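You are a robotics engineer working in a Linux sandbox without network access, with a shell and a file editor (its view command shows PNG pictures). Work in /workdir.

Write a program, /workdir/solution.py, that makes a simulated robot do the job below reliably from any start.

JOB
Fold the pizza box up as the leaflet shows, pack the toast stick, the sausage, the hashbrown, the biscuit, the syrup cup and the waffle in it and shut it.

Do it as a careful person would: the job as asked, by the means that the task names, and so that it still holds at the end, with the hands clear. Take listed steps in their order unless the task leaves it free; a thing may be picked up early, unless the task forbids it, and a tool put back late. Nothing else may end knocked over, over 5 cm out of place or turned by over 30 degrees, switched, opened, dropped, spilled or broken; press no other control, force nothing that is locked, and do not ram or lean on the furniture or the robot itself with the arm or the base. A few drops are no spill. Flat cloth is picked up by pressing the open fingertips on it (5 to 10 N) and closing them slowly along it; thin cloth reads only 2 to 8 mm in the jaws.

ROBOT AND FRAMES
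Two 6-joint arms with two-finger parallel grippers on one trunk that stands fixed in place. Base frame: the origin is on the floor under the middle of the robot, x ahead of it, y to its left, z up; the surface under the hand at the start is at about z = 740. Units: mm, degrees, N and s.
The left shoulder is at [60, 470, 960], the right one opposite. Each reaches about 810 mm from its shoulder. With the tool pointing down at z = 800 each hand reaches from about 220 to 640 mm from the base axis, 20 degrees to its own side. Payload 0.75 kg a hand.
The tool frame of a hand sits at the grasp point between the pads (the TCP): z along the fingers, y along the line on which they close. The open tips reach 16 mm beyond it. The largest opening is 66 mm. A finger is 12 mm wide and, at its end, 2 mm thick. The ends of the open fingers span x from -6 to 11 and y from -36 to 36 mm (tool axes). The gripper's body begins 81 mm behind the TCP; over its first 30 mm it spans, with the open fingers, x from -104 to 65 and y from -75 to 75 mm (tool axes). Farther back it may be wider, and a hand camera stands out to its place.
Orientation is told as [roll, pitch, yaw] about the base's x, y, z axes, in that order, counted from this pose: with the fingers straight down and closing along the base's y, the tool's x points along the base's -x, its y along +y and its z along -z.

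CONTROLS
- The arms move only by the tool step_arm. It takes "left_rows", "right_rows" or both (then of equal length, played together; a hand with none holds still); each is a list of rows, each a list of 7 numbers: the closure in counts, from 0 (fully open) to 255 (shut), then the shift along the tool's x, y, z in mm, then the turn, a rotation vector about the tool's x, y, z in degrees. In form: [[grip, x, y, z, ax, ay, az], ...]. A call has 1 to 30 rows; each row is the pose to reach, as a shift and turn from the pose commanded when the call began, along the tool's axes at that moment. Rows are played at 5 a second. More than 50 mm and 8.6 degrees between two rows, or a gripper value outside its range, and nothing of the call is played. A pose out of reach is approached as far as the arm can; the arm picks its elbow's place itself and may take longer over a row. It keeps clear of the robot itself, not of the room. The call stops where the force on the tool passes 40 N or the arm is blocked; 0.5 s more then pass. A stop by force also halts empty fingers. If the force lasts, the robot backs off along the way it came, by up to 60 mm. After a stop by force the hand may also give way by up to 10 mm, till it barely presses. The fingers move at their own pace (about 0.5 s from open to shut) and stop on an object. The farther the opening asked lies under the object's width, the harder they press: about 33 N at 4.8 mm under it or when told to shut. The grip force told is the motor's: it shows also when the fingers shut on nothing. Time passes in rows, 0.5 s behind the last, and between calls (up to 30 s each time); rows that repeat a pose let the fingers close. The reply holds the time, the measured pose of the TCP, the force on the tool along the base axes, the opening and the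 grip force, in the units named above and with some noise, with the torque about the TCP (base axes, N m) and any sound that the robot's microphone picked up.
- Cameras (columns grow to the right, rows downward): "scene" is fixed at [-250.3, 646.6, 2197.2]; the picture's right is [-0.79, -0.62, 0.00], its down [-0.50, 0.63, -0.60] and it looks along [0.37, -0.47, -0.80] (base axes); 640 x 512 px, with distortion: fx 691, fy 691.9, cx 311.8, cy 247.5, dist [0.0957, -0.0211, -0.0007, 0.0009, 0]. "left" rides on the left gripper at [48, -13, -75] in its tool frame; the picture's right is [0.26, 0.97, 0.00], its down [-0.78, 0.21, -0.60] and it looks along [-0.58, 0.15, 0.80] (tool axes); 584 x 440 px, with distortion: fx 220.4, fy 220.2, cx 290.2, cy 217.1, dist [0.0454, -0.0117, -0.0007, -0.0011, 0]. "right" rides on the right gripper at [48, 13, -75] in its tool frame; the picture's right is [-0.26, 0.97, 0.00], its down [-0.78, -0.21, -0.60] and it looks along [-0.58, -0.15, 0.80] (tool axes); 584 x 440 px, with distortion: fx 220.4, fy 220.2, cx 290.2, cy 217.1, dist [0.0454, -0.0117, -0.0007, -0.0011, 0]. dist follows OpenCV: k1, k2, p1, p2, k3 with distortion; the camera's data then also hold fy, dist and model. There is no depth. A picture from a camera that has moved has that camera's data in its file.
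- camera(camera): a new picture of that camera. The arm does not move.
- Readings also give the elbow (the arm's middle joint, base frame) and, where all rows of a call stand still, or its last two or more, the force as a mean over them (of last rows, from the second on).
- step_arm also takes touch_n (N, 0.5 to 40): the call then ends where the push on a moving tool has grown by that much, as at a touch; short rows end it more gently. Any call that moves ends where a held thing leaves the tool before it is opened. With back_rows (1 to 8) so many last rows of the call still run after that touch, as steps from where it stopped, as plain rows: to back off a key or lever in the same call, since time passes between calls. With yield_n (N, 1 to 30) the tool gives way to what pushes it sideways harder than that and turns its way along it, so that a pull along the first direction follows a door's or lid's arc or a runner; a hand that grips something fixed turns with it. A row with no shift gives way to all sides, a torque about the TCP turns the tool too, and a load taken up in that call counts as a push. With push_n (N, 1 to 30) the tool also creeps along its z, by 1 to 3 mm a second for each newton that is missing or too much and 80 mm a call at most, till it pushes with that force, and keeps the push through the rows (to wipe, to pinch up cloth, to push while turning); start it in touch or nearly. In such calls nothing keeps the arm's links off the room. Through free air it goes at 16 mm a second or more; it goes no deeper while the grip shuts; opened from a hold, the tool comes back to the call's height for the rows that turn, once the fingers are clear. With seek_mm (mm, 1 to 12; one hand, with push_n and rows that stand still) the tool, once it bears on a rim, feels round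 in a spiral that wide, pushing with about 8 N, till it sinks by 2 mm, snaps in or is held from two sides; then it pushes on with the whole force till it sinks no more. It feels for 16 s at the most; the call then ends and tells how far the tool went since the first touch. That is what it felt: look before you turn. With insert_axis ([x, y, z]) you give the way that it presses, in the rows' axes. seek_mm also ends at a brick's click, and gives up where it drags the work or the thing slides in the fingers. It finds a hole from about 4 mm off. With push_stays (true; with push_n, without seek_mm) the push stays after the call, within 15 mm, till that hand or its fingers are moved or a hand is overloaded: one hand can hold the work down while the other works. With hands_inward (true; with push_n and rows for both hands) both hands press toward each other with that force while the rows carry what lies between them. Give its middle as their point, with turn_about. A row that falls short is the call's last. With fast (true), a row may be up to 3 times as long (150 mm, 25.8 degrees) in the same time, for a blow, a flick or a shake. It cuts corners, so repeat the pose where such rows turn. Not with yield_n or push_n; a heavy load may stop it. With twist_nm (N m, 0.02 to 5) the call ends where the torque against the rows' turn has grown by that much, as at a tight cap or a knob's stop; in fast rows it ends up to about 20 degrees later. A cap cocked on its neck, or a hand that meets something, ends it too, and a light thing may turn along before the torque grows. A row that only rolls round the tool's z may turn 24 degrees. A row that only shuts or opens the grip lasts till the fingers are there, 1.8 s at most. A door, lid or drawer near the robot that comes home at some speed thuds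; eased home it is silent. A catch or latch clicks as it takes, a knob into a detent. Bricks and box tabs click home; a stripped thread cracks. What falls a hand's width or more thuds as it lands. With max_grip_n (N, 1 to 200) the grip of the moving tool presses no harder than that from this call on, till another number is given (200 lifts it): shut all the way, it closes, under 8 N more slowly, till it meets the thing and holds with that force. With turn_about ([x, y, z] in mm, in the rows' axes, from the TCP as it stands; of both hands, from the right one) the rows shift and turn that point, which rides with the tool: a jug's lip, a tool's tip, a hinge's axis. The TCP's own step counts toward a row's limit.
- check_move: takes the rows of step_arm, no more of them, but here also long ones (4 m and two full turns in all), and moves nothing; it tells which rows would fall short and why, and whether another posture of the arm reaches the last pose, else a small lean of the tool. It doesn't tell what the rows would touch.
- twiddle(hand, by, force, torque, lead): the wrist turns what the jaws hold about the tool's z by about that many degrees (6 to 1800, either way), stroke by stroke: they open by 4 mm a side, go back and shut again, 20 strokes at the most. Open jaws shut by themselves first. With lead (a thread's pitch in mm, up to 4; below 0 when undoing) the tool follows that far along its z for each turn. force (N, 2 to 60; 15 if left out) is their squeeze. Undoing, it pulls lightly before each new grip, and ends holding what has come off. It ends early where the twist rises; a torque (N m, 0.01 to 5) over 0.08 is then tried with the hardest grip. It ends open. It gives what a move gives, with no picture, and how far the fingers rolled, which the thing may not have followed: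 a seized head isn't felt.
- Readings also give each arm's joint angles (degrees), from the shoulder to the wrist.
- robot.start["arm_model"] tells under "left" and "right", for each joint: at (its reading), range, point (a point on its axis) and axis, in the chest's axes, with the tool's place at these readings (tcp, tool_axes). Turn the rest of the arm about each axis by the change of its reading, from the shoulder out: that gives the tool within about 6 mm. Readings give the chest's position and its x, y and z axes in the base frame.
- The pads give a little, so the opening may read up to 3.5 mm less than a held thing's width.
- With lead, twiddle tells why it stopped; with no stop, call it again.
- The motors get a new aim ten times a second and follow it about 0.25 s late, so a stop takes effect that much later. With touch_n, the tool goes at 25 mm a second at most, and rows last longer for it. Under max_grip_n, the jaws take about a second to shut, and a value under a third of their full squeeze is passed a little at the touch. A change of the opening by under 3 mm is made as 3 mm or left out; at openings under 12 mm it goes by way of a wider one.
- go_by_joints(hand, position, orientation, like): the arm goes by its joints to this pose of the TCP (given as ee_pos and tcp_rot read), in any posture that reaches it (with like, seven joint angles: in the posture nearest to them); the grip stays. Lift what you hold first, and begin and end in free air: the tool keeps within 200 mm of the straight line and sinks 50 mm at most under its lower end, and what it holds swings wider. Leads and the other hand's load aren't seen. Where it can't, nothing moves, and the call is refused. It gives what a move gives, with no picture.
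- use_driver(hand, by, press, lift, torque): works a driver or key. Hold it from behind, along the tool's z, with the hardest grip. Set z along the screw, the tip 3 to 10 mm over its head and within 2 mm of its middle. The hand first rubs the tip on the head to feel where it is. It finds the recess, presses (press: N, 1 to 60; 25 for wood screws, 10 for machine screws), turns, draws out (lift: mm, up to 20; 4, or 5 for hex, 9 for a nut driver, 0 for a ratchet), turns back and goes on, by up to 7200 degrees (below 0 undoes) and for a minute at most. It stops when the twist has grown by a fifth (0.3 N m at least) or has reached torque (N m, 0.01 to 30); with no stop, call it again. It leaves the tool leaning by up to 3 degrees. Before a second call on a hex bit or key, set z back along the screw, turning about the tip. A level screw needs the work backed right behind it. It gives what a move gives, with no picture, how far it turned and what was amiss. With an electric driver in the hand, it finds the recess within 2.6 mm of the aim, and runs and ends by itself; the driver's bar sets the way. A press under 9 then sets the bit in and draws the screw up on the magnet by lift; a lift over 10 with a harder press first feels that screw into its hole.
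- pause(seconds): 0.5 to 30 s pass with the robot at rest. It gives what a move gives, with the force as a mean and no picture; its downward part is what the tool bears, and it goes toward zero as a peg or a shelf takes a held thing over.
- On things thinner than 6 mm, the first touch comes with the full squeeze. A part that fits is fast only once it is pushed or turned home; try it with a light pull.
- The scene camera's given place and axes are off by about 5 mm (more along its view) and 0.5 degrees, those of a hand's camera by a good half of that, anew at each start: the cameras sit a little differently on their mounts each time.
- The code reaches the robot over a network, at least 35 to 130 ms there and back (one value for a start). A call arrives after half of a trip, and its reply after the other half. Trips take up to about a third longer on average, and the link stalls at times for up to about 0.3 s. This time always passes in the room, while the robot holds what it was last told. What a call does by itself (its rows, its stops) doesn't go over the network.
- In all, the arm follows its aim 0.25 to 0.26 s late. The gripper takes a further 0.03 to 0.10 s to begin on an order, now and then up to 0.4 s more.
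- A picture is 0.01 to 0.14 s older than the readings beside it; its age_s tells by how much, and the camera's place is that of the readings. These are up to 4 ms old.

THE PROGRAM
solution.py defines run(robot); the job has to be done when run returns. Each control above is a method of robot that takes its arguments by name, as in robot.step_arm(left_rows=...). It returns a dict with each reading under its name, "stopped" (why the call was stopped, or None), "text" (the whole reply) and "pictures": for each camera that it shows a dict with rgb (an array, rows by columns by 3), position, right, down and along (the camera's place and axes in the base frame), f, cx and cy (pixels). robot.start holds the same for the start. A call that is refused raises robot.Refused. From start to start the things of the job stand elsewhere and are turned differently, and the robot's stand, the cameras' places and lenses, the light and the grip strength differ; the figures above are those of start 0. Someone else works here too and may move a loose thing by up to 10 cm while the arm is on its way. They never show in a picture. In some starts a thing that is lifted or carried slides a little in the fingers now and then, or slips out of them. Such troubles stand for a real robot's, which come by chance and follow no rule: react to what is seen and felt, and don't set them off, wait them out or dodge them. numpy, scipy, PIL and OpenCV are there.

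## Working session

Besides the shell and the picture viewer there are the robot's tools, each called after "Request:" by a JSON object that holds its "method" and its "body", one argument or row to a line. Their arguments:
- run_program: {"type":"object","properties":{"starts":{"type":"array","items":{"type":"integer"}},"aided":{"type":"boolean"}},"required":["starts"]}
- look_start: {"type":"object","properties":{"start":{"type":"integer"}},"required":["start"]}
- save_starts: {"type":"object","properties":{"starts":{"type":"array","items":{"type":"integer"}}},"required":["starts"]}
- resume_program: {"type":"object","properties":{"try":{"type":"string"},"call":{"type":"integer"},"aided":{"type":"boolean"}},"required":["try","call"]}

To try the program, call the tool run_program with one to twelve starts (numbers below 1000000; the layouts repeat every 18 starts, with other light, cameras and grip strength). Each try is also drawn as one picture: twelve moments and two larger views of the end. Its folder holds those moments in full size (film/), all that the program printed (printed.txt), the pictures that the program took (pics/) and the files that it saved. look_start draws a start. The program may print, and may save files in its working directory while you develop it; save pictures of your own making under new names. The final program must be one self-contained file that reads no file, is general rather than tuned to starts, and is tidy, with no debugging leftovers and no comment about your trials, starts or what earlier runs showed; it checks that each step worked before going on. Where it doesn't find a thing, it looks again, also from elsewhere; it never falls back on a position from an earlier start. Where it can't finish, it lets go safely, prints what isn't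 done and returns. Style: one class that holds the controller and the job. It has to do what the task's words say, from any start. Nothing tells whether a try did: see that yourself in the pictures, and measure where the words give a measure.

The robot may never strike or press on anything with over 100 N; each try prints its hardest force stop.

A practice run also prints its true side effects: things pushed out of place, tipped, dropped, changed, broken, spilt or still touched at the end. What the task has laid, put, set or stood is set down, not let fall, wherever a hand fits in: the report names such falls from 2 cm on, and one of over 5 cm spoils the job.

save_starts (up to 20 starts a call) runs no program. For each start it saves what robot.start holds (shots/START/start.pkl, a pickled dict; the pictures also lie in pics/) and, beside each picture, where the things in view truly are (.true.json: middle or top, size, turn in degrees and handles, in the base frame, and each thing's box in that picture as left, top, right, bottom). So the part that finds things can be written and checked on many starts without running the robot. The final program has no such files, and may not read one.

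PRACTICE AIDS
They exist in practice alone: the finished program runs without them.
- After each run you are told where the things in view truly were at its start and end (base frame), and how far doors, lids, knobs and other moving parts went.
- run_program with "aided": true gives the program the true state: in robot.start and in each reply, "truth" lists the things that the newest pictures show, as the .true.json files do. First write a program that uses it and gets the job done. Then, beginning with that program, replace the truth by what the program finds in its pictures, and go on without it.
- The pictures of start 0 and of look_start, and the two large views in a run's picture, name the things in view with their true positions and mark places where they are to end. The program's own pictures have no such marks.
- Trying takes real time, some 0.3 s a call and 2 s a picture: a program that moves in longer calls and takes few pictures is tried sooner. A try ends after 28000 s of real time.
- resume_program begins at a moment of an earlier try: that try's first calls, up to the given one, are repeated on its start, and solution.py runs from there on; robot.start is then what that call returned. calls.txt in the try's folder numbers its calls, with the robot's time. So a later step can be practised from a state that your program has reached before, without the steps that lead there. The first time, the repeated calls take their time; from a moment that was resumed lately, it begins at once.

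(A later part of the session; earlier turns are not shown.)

View /workdir/v/a.png

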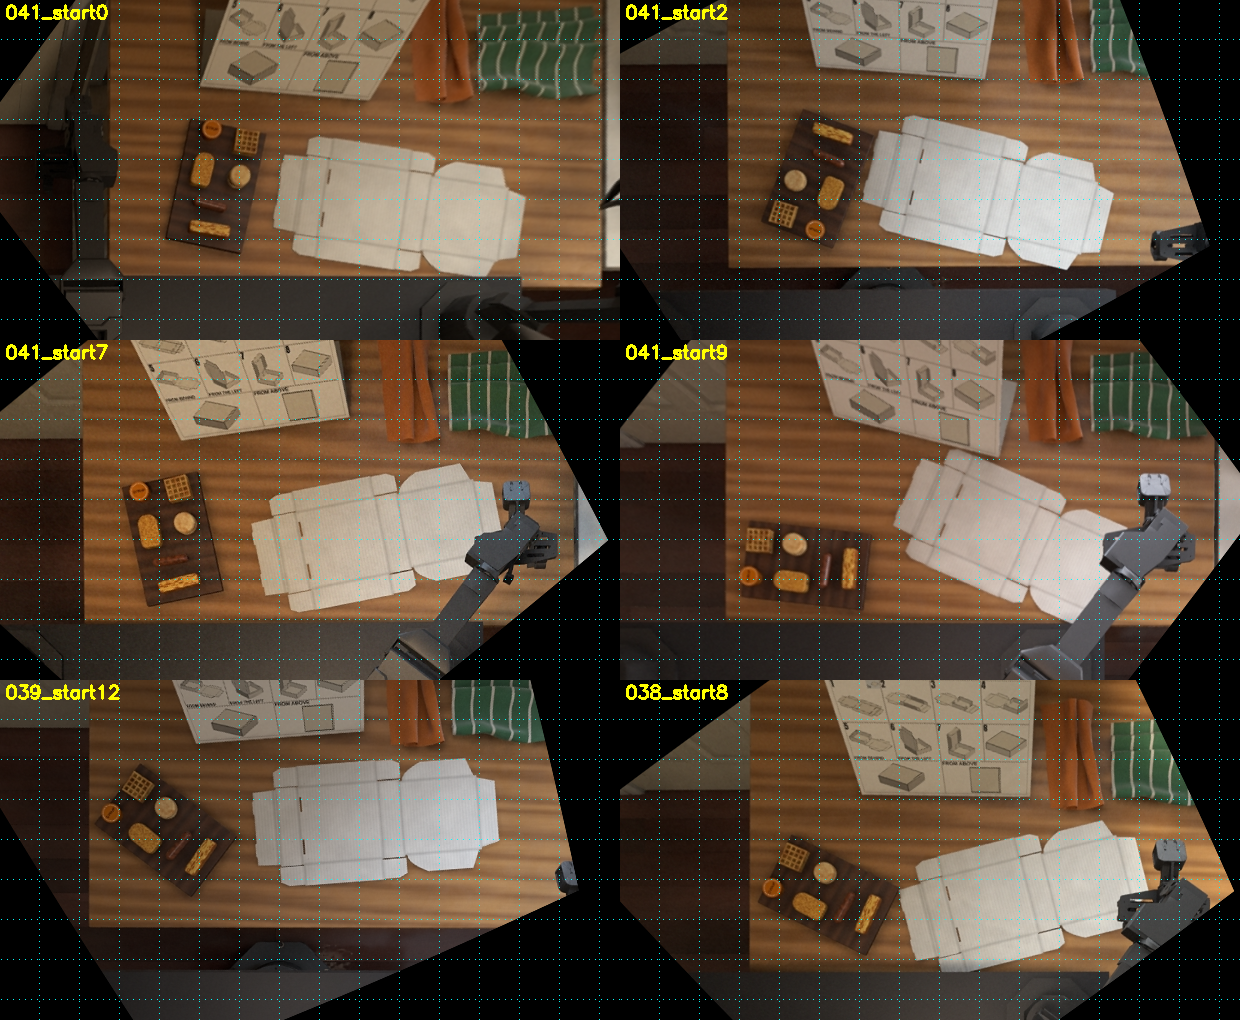

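```bash
cd /workdir && ls && wc -l src/* exp/common.py && cat src/a_head.py src/b_motion.py
```

```text
__pycache__
cam.py
ctl.py
exp
fit0.py
job.py
kin.py
lg.sh
lgs.sh
mk.sh
pics
runs
shots
solution.py
src
src_old1
src_old2
start0
v
  219 src/a_head.py
  226 src/b_motion.py
  218 src/c_vision.py
  283 src/d_fold.py
   22 src/e_walls.py
  143 src/z_dev.py
   51 exp/common.py
 1162 total
"""Folds a flat pizza box blank, packs six foods into it and shuts it.

Units are mm, degrees and N. A hand's pose is that of its tip: the middle of the line
between the two fingertips. The box frame lies on the table under the middle of the box's
floor, with y toward the front wall, x toward the far side wall and z up.
"""
import re
from collections import namedtuple

import cv2
import numpy as np
from scipy.ndimage import map_coordinates
from scipy.spatial.transform import Rotation

X, Y, Z = np.eye(3)
HANDS = ("left", "right")
TABLE = 740.0

# The arms.
SHOULDER = {"left": np.array([60.0, 470.0, 960.0]), "right": np.array([60.0, -470.0, 960.0])}
MIRROR = {"left": np.array([-1, 1, 1, -1, 1, -1]), "right": np.ones(6)}
UPPER_ARM, FOREARM, HAND_LENGTH = np.array([60.0, 0.0, 300.0]), 300.0, 199.7
JOINT_LOW = np.array([-172, -100, 24, -170, -102, -170])
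JOINT_HIGH = np.array([172, 67, 174, 170, 122, 170])
STIFFNESS = np.array([1.4, 5.0, 5.3, 1.4, 2.5, 0.25])  # N m per degree
TIP = np.array([3.0, 0.0, 16.0])
DOWN = np.diag([-1.0, 1.0, -1.0])
OPEN = 66.0
TIP_THICKNESS, TIP_WIDTH = 2.3, 10.0
PIN = 15.0  # the force that pins the card to the table
STEEPEST = 46.0  # how far the hand leans with a fingertip on the table

# The blank: for each panel its parent, a point and the axis of its crease, and its outline.
CARD = 3.0


def mirrored(half):
    return half + [(-x, y) for x, y in half[::-1]]


def blank_panels():
    panels = {
        "floor": (None, (0, 0), X, mirrored([(96.5, 101.5), (96.5, -101.5)])),
        "front": ("floor", (0, 101.5), X, mirrored([(97.8, 154.6), (97.8, 101.5)])),
        "top": ("front", (0, 154.6), X, mirrored([(92.5, 161.4), (96.5, 154.6)])),
        "inner": ("top", (0, 161.4), X, mirrored(
            [(36, 211.5), (37.5, 214.3), (68.5, 214.3), (70, 211.5), (92.5, 211.5), (92.5, 161.4)])),
        "back": ("floor", (0, -101.5), -X, mirrored([(96.5, -101.5), (96.5, -157.2)])),
        "lid": ("back", (0, -157.2), -X, mirrored([(92, -157.2), (92, -346)])),
        "flap": ("lid", (0, -346), -X, mirrored([(87, -346), (75, -391)])),
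    }
    for name, s in (("far", 1), ("near", -1)):
        parts = {
            name: ("floor", (96.5, 0), -s * Y, [(96.5, 98), (149.7, 98), (149.7, -98), (96.5, -98)]),
            name + " front ear": (name, (0, 98), X, [
                (99.7, 98), (99.7, 157), (138, 157), (148, 137.5), (148, 98)]),
            name + " back ear": (name, (0, -98), -X, [
                (148, -98), (148, -140), (138, -160.3), (99.7, -160.3), (99.7, -98)]),
            name + " wing": ("lid", (92, 0), -s * Y, [
                (92, -162), (104, -166), (120, -181.5), (136, -208), (136, -323), (92, -340.5)]),
        }
        for part, (parent, (x, y), axis, outline) in parts.items():
            panels[part] = (parent, (s * x, y), axis, [(s * a, b) for a, b in outline][::s])
    return panels


PANELS = blank_panels()
CREASES = [name for name in PANELS if name != "floor"]
SLOTS = [[(s * 35, 97.6), (s * 35, 92), (s * 71, 92), (s * 71, 97.6)][::s] for s in (1, -1)]

# Where each quantity sits in the estimator's state.
JOINTS = {"left": slice(0, 6), "right": slice(6, 12)}
MOUNT = {"left": slice(12, 15), "right": slice(15, 18)}
SCENE, BOX, WOBBLE = slice(18, 24), slice(24, 27), slice(27, 33)
FOLD = {name: 33 + i for i, name in enumerate(CREASES)}
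STATE_SIZE = 33 + len(CREASES)


Crease = namedtuple("Crease", "origin out sense tilt")


class Failed(Exception):
    """A step of the job could not be done."""


def vec(*values):
    return np.array(values, float)


def unit(v):
    return v / (np.linalg.norm(v, axis=-1, keepdims=True) + 1e-12)


def turn(rotvec):
    """The rotation matrix of a rotation vector in degrees."""
    return cv2.Rodrigues(np.radians(np.asarray(rotvec, float)))[0]


def turn_of(matrix):
    return Rotation.from_matrix(matrix).as_rotvec(degrees=True)


def from_rpy(rpy):
    return Rotation.from_euler("xyz", rpy, degrees=True).as_matrix() @ DOWN


def to_rpy(matrix):
    return Rotation.from_matrix(matrix @ DOWN).as_euler("xyz", degrees=True)


def wrap(angle, period=360.0):
    return (angle + period / 2) % period - period / 2


def lasting(angle, held=0.0):
    """The angle to which a crease springs back once it was bent that far for so many seconds."""
    return (0.66 - 0.1 * np.exp(-held / 8)) * (angle - 13.4)


def links(hand, q):
    """The elbow, the wrist, the tip, the tool's axes and the six joint axes."""
    q = q * MIRROR[hand]
    base = turn(Z * q[0])
    fore = base @ turn(Y * (q[1] + q[2]))
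    rolled = fore @ turn(Z * q[3])
    tool = rolled @ turn(Y * q[4]) @ turn(Z * q[5])
    elbow = SHOULDER[hand] + base @ turn(Y * q[1]) @ UPPER_ARM
    wrist = elbow + fore[:, 2] * FOREARM
    axes = np.array([Z, base[:, 1], base[:, 1], fore[:, 2], rolled[:, 1], tool[:, 2]])
    return elbow, wrist, wrist + tool @ (TIP + Z * HAND_LENGTH), tool, axes * MIRROR[hand][:, None]


def forward(hand, q):
    return links(hand, q)[2:4]


def inverse(hand, tip, tool, like=None):
    """Joint angles for a pose, the wrist's nearest to `like`; None beyond the arm's reach."""
    wrist = tip - tool @ (TIP + Z * HAND_LENGTH) - SHOULDER[hand]
    upper = np.linalg.norm(UPPER_ARM)
    cosine = (wrist @ wrist - upper ** 2 - FOREARM ** 2) / (2 * upper * FOREARM)
    if abs(cosine) > 1:
        return None
    bend = np.arccos(cosine)
    lean = (np.arctan2(np.hypot(*wrist[:2]), wrist[2])
            - np.arctan2(FOREARM * np.sin(bend), upper + FOREARM * cosine))
    crook = np.arctan2(UPPER_ARM[0], UPPER_ARM[2])
    arm = np.degrees([np.arctan2(wrist[1], wrist[0]), lean - crook, bend + crook])
    m = (turn(Z * arm[0]) @ turn(Y * (arm[1] + arm[2]))).T @ tool
    roll, pitch, spin = np.degrees([np.arctan2(m[1, 2], m[0, 2]), np.arccos(np.clip(m[2, 2], -1, 1)),
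                                    np.arctan2(m[2, 1], -m[2, 0])])
    ways = [np.r_[arm, roll, pitch, spin] * MIRROR[hand],
            np.r_[arm, wrap(roll + 180), -pitch, wrap(spin + 180)] * MIRROR[hand]]
    if like is None:
        return min(ways, key=lambda q: abs(q[3]))
    return min(ways, key=lambda q: np.abs(q - like)[3:].sum())


def within_limits(q, margin=0.0):
    return q is not None and bool(np.all(q > JOINT_LOW + margin) and np.all(q < JOINT_HIGH - margin))


def pixels(picture, points):
    """Where points, given in the camera's axes, lie in its picture."""
    depth = np.maximum(points[..., 2], 1e-3)
    x, y = points[..., 0] / depth, points[..., 1] / depth
    r = np.minimum(x * x + y * y, 4)
    k1, k2, p1, p2, k3 = picture["dist"]
    gain = 1 + r * (k1 + r * (k2 + r * k3))
    return np.stack([picture["f"] * (x * gain + 2 * p1 * x * y + p2 * (r + 2 * x * x)) + picture["cx"],
                     picture["fy"] * (y * gain + p1 * (r + 2 * y * y) + 2 * p2 * x * y) + picture["cy"]], -1)


def camera_axes(picture):
    return np.array([picture["right"], picture["down"], picture["along"]], float).T


def sample(image, where):
    return map_coordinates(image, [where[..., 1], where[..., 0]], order=1, mode="nearest")


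def panel_poses(state):
    """For each panel, the rotation and shift from the flat blank to the base frame."""
    x, y, yaw = state[BOX]
    poses = {"floor": (turn(Z * yaw), vec(x, y, TABLE))}
    for name in CREASES:
        parent, (px, py), axis, _ = PANELS[name]
        rotation, shift = poses[parent]
        pivot = vec(px, py, CARD / 2)
        folded = rotation @ turn(axis * state[FOLD[name]])
        poses[name] = (folded, shift + rotation @ pivot - folded @ pivot)
    return poses


def cut_edges():
    """Points along the blank's cut edges: panel, place, direction and outward normal."""
    names, places, ways = [], [], []
    outlines = [(name, PANELS[name][3]) for name in PANELS] + [("floor", slot) for slot in SLOTS]
    for name, outline in outlines:
        for a, b in zip(outline, outline[1:] + outline[:1]):
            a, b = vec(*a, 0), vec(*b, 0)
            length = np.linalg.norm(b - a)
            if length < 9:
                continue
            way = (b - a) / length
            for s in np.linspace(3, length - 3, int(length / 5) + 1):
                beyond = a + way * s + np.cross(Z, way) * 1.0
                joined = any(cv2.pointPolygonTest(np.float32(other[3]), tuple(beyond[:2]), False) >= 0
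                             for key, other in PANELS.items() if key != name)
                if not joined:
                    names.append(name)
                    places.append(a + way * s)
                    ways.append(way)
    return np.array(names), np.array(places), np.array(ways), np.cross(Z, ways)


EDGE_PANEL, EDGE_PLACE, EDGE_WAY, EDGE_OUT = cut_edges()


class PizzaBoxJob:
    """The arms' controller, the estimator of arms and box, and the job."""

    def __init__(self, robot):
        self.robot = robot
        self.reading = robot.start
        self.state = np.zeros(STATE_SIZE)
        spread = np.full(STATE_SIZE, 1e-3)
        for hand in HANDS:
            spread[JOINTS[hand]] = [0.7, 0.6, 0.6, 2.2, 2.2, 2.5]
            spread[MOUNT[hand]] = 0.35
        spread[SCENE] = [6, 6, 8, 0.5, 0.5, 0.5]
        self.covariance = np.diag(spread ** 2)
        self.camera_shift = {hand: np.zeros(3) for hand in HANDS}
        self.command = {}
        self.aim = {}
        self.trend = {hand: np.zeros(6) for hand in HANDS}
        self.trim = {hand: np.zeros(6) for hand in HANDS}
        self.effort = {hand: np.zeros(6) for hand in HANDS}
        self.width = {hand: OPEN for hand in HANDS}
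        self.force = {hand: np.zeros(3) for hand in HANDS}
        self.load = {hand: np.zeros(3) for hand in HANDS}
        self.squeeze = 200.0
        self.carrying = False

    # ------------------------------------------------------------------ the arms

    def call(self, control, **arguments):
        reply = getattr(self.robot, control)(**arguments)
        if "left_ee_pos" in reply:
            self.reading = reply
        return reply

    def read_pose(self, hand):
        tool = from_rpy(self.reading[hand + "_tcp_rot"])
        return vec(*self.reading[hand + "_ee_pos"]) + tool @ TIP, tool

    def read_joints(self, hand):
        rough = np.delete(vec(*self.reading[hand + "_joint angles"]), 2)
        fine = inverse(hand, *self.read_pose(hand), like=rough)
        return rough if fine is None else fine

    def joints(self, hand):
        """The true joint angles, as far as they are known."""
        return self.read_joints(hand) + self.state[JOINTS[hand]]

    def pose(self, hand):
        return forward(hand, self.joints(hand))

    def order(self, hand, tip, tool):
        """Commands a pose outright; rows count from the commanded pose, which a stop leaves unknown."""
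        self.command[hand] = tip, tool
        self.call("go_by_joints", hand=hand, position=list(map(float, tip - tool @ TIP)),
                  orientation=list(map(float, to_rpy(tool))))

    def anchor(self, hand):
        self.aim[hand], self.force[hand], self.effort[hand] = self.joints(hand), np.zeros(3), np.zeros(6)
        self.order(hand, *self.read_pose(hand))

    def motor_pose(self, hand, q, force, trend):
        """The pose to command so that the soft joints, moving with that trend, are at q and exert the force."""
        elbow, wrist, tip, _, axes = links(hand, q)
        reach = np.hypot(*(wrist - SHOULDER[hand])[:2])
        sag = vec(0, 0.0024 * reach, 0.37, 0, 0, 0)
        friction = vec(0.15, 0.15 + 0.0014 * reach, 0.48, 0.2, 0.27, 0.17)
        pivots = np.array([SHOULDER[hand]] * 2 + [elbow] + [wrist] * 3)
        torque = np.cross(axes, tip - pivots) @ force / 1000
        lead = friction * trend - sag + torque / STIFFNESS + self.trim[hand] + self.effort[hand]
        return forward(hand, q - self.state[JOINTS[hand]] + lead)

    def play(self, tracks, trend=None):
        """Plays, for each hand, a list of (joint angles, opening, force), one entry a row.

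        The lead that overcomes the joints' friction is taken back at the end: a joint that rests has none.
        """
        count = max(len(track) for track in tracks.values()) + 2
        poses = {}
        for hand, track in tracks.items():
            poses[hand] = []
            for k, (q, width, force) in enumerate(track + track[-1:] * (count - len(track))):
                if k < len(track):
                    self.trend[hand] = np.clip((q - self.aim[hand]) / 0.04, -1, 1) if trend is None else trend
                self.aim[hand], self.width[hand], self.force[hand] = q, width, force
                poses[hand].append((*self.motor_pose(hand, q, force, self.trend[hand] * (k <= len(track))), width))
        rows = [{hand: poses[hand][i] for hand in tracks} for i in range(count)]
        while rows:
            batch, last = [], self.command
            while rows and len(batch) < 30:
                now = rows[0]
                parts = 1 + int(max(max(np.linalg.norm(now[h][0] - last[h][0]) / 47,
                                        np.linalg.norm(turn_of(last[h][1].T @ now[h][1])) / 8.4) for h in tracks))
                last = {h: (*self.between(last[h], now[h], 1 / parts), now[h][2]) for h in tracks}
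                if any(np.linalg.norm(turn_of(self.command[h][1].T @ last[h][1])) > 150 for h in tracks):
                    break
                batch.append(last)
                rows = rows[parts == 1:]
            rows = batch[self.send(batch):] + rows

    def send(self, batch):
        """Sends one call's rows; tells how many of them were played."""
        arguments = {}
        for hand in batch[0]:
            tip, tool = self.command[hand]
            arguments[hand + "_rows"] = [
                [float(np.clip(255 * (1 - width / OPEN), 0, 255)),
                 *map(float, (p - r @ TIP - tip + tool @ TIP) @ tool), *map(float, turn_of(tool.T @ r))]
                for p, r, width in (row[hand] for row in batch)]
        reply = self.call("step_arm", max_grip_n=self.squeeze, **arguments)
        stop = reply["stopped"] or ""
        if "left the tool" in stop and not self.carrying:
            played = int(re.search(r"row (\d+)", stop).group(1))
            for hand, (tip, tool, _) in batch[played - 1].items():
                self.order(hand, tip, tool)
            return played
        if stop or "out of reach" in reply["text"]:
            for hand in batch[0]:
                self.anchor(hand)
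            raise Failed("the arm stopped short: " + (stop or "out of reach"))
        for hand in batch[0]:
            self.command[hand] = batch[-1][hand][:2]
        return len(batch)

    @staticmethod
    def between(a, b, share):
        return a[0] + (b[0] - a[0]) * share, a[1] @ turn(turn_of(a[1].T @ b[1]) * share)

    def track(self, hand, waypoints, speed, start=None, least=1):
        """Rows along straight lines through waypoints: (tip, tool[, opening[, force]])."""
        q, width, force = start or (self.aim[hand], self.width[hand], self.force[hand])
        here = forward(hand, q)
        rows = []
        for tip, tool, *rest in waypoints:
            new_width = rest[0] if rest and rest[0] is not None else width
            new_force = rest[1] if len(rest) > 1 else np.zeros(3)
            count = max(least, int(np.ceil(max(np.linalg.norm(tip - here[0]) / speed,
                                               np.linalg.norm(turn_of(here[1].T @ tool)) / 7.5))))
            for k in range(1, count + 1):
                q = inverse(hand, *self.between(here, (tip, tool), k / count), like=q)
                if not within_limits(q):
                    raise Failed(f"the {hand} hand can't reach {np.round(tip)}")
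                rows.append((q, width + (new_width - width) * k / count, force + (new_force - force) * k / count))
            here, width, force = (tip, tool), new_width, new_force
        return rows

    def move(self, hand, *waypoints, speed=35.0):
        self.play({hand: self.track(hand, waypoints, speed)})

    def settle(self, hand, tolerance=1.2, tries=4):
        """In free air, trims the command till the tip rests where it was aimed."""
        for _ in range(tries):
            if np.linalg.norm(self.pose(hand)[0] - forward(hand, self.aim[hand])[0]) < tolerance:
                break
            error = self.aim[hand] - self.joints(hand)
            away = np.abs(error) > [0.05, 0.07, 0.08, 0.2, 0.15, 0.3]
            onward = away & (np.sign(error) * self.trend[hand] > 0.9)
            self.trim[hand] += np.clip(error, -1, 1) * np.where(onward, 0.9, 0.4 * away)
            self.play({hand: [(self.aim[hand], self.width[hand], self.force[hand])]}, np.sign(error) * away)

    def strive(self, hand):
        """Under a load, asks more of the joints that have given way; tells how far off the tip is."""
        limit = vec(3.5, 1.5, 1.2, 1.5, 1.0, 2.0)
        self.effort[hand] = np.clip(self.effort[hand] + 0.9 * (self.aim[hand] - self.joints(hand)), -limit, limit)
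        return np.linalg.norm(self.pose(hand)[0] - forward(hand, self.aim[hand])[0])

    def grip(self, hand, width, rows=1):
        self.play({hand: [(self.aim[hand], width, self.force[hand])] * rows})

    def strain(self, hand, poses):
        """How awkward a series of poses is for the arm: near limits, stretched, or with the wrist straight."""
        q, cost = None, 0.0
        for tip, tool, *_ in poses:
            q = inverse(hand, tip, tool, like=q)
            if not within_limits(q, 4):
                return np.inf
            room = np.minimum(q - JOINT_LOW, JOINT_HIGH - q)
            cost = max(cost, np.maximum(20 - room, 0).sum() + 2 * max(20 - abs(q[4]), 0))
        return cost + abs(inverse(hand, *poses[0][:2])[5] - self.aim[hand][5]) / 60

    def travel(self, hand, tip, tool, width=None, height=TABLE + 110):
        """Goes up to a height, over by the joints, and straight down to a pose."""
        here, axes = forward(hand, self.aim[hand])
        self.effort[hand] = np.zeros(6)
        width = self.width[hand] if width is None else width
        rows = self.track(hand, [(here + Z * max(height - here[2], 0), axes)], 45) if here[2] < height - 5 else []
        start, opening = (rows[-1][0] if rows else self.aim[hand]), self.width[hand]
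        above = tip + Z * max(height - tip[2], 0)
        goal = inverse(hand, above, tool)
        if not within_limits(goal):
            raise Failed(f"the {hand} hand can't reach {np.round(tip)}")
        way = [forward(hand, start + (goal - start) * k / 20) for k in range(21)]
        count = 1 + int(20 * max(max(np.linalg.norm(b[0] - a[0]) / 42, np.linalg.norm(turn_of(a[1].T @ b[1])) / 7.5)
                                 for a, b in zip(way, way[1:])))
        q = start
        for k in range(1, count + 1):
            q = start + (goal - start) * k / count
            place, axes = forward(hand, q)
            lifted = inverse(hand, place + Z * max(min(height, above[2]) - place[2], 0), axes, like=q)
            rows.append((q if lifted is None else lifted, opening + (width - opening) * k / count, np.zeros(3)))
        self.play({hand: rows + self.track(hand, [(tip, tool, width)], 30, start=rows[-1])})

    def regulate(self, hand, force, most=9.0):
        """Trims what is asked of the joints toward that force on the world; tells how much push is missing."""
        miss = vec(*self.reading[hand + "_contact_force"]) + force
        miss[:2] -= np.clip(miss[:2], -1.5, 1.5)
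        self.force[hand] = self.force[hand] + np.maximum(miss * [0.5, 0.5, 0.8], [-99, -99, -most])
        return -miss[2]

    def bear(self, hand, waypoints, force, speed=7.0, rows=14):
        """Goes through waypoints while the fingertips bear on the card, in the end with that force."""
        track = self.track(hand, waypoints, speed)
        rise = (force - self.load[hand]) / len(track)
        for k in range(0, len(track), rows):
            part = track[k:k + rows]
            self.play({hand: [(q, width, self.force[hand] + rise * (i + 1)) for i, (q, width, _) in enumerate(part)]})
            self.load[hand] = self.load[hand] + rise * len(part)
            self.regulate(hand, self.load[hand], 5.0)

    def press(self, hand, pose, push):
        """Comes down to a pose and presses till the force is there."""
        self.load[hand] = -Z * push
        self.move(hand, (*pose, -Z * push), speed=6)
        for _ in range(6):
            if abs(self.regulate(hand, -Z * push)) < 3.5:
                return
            self.grip(hand, self.width[hand])
        raise Failed(f"the {hand} hand finds nothing to press on")
```

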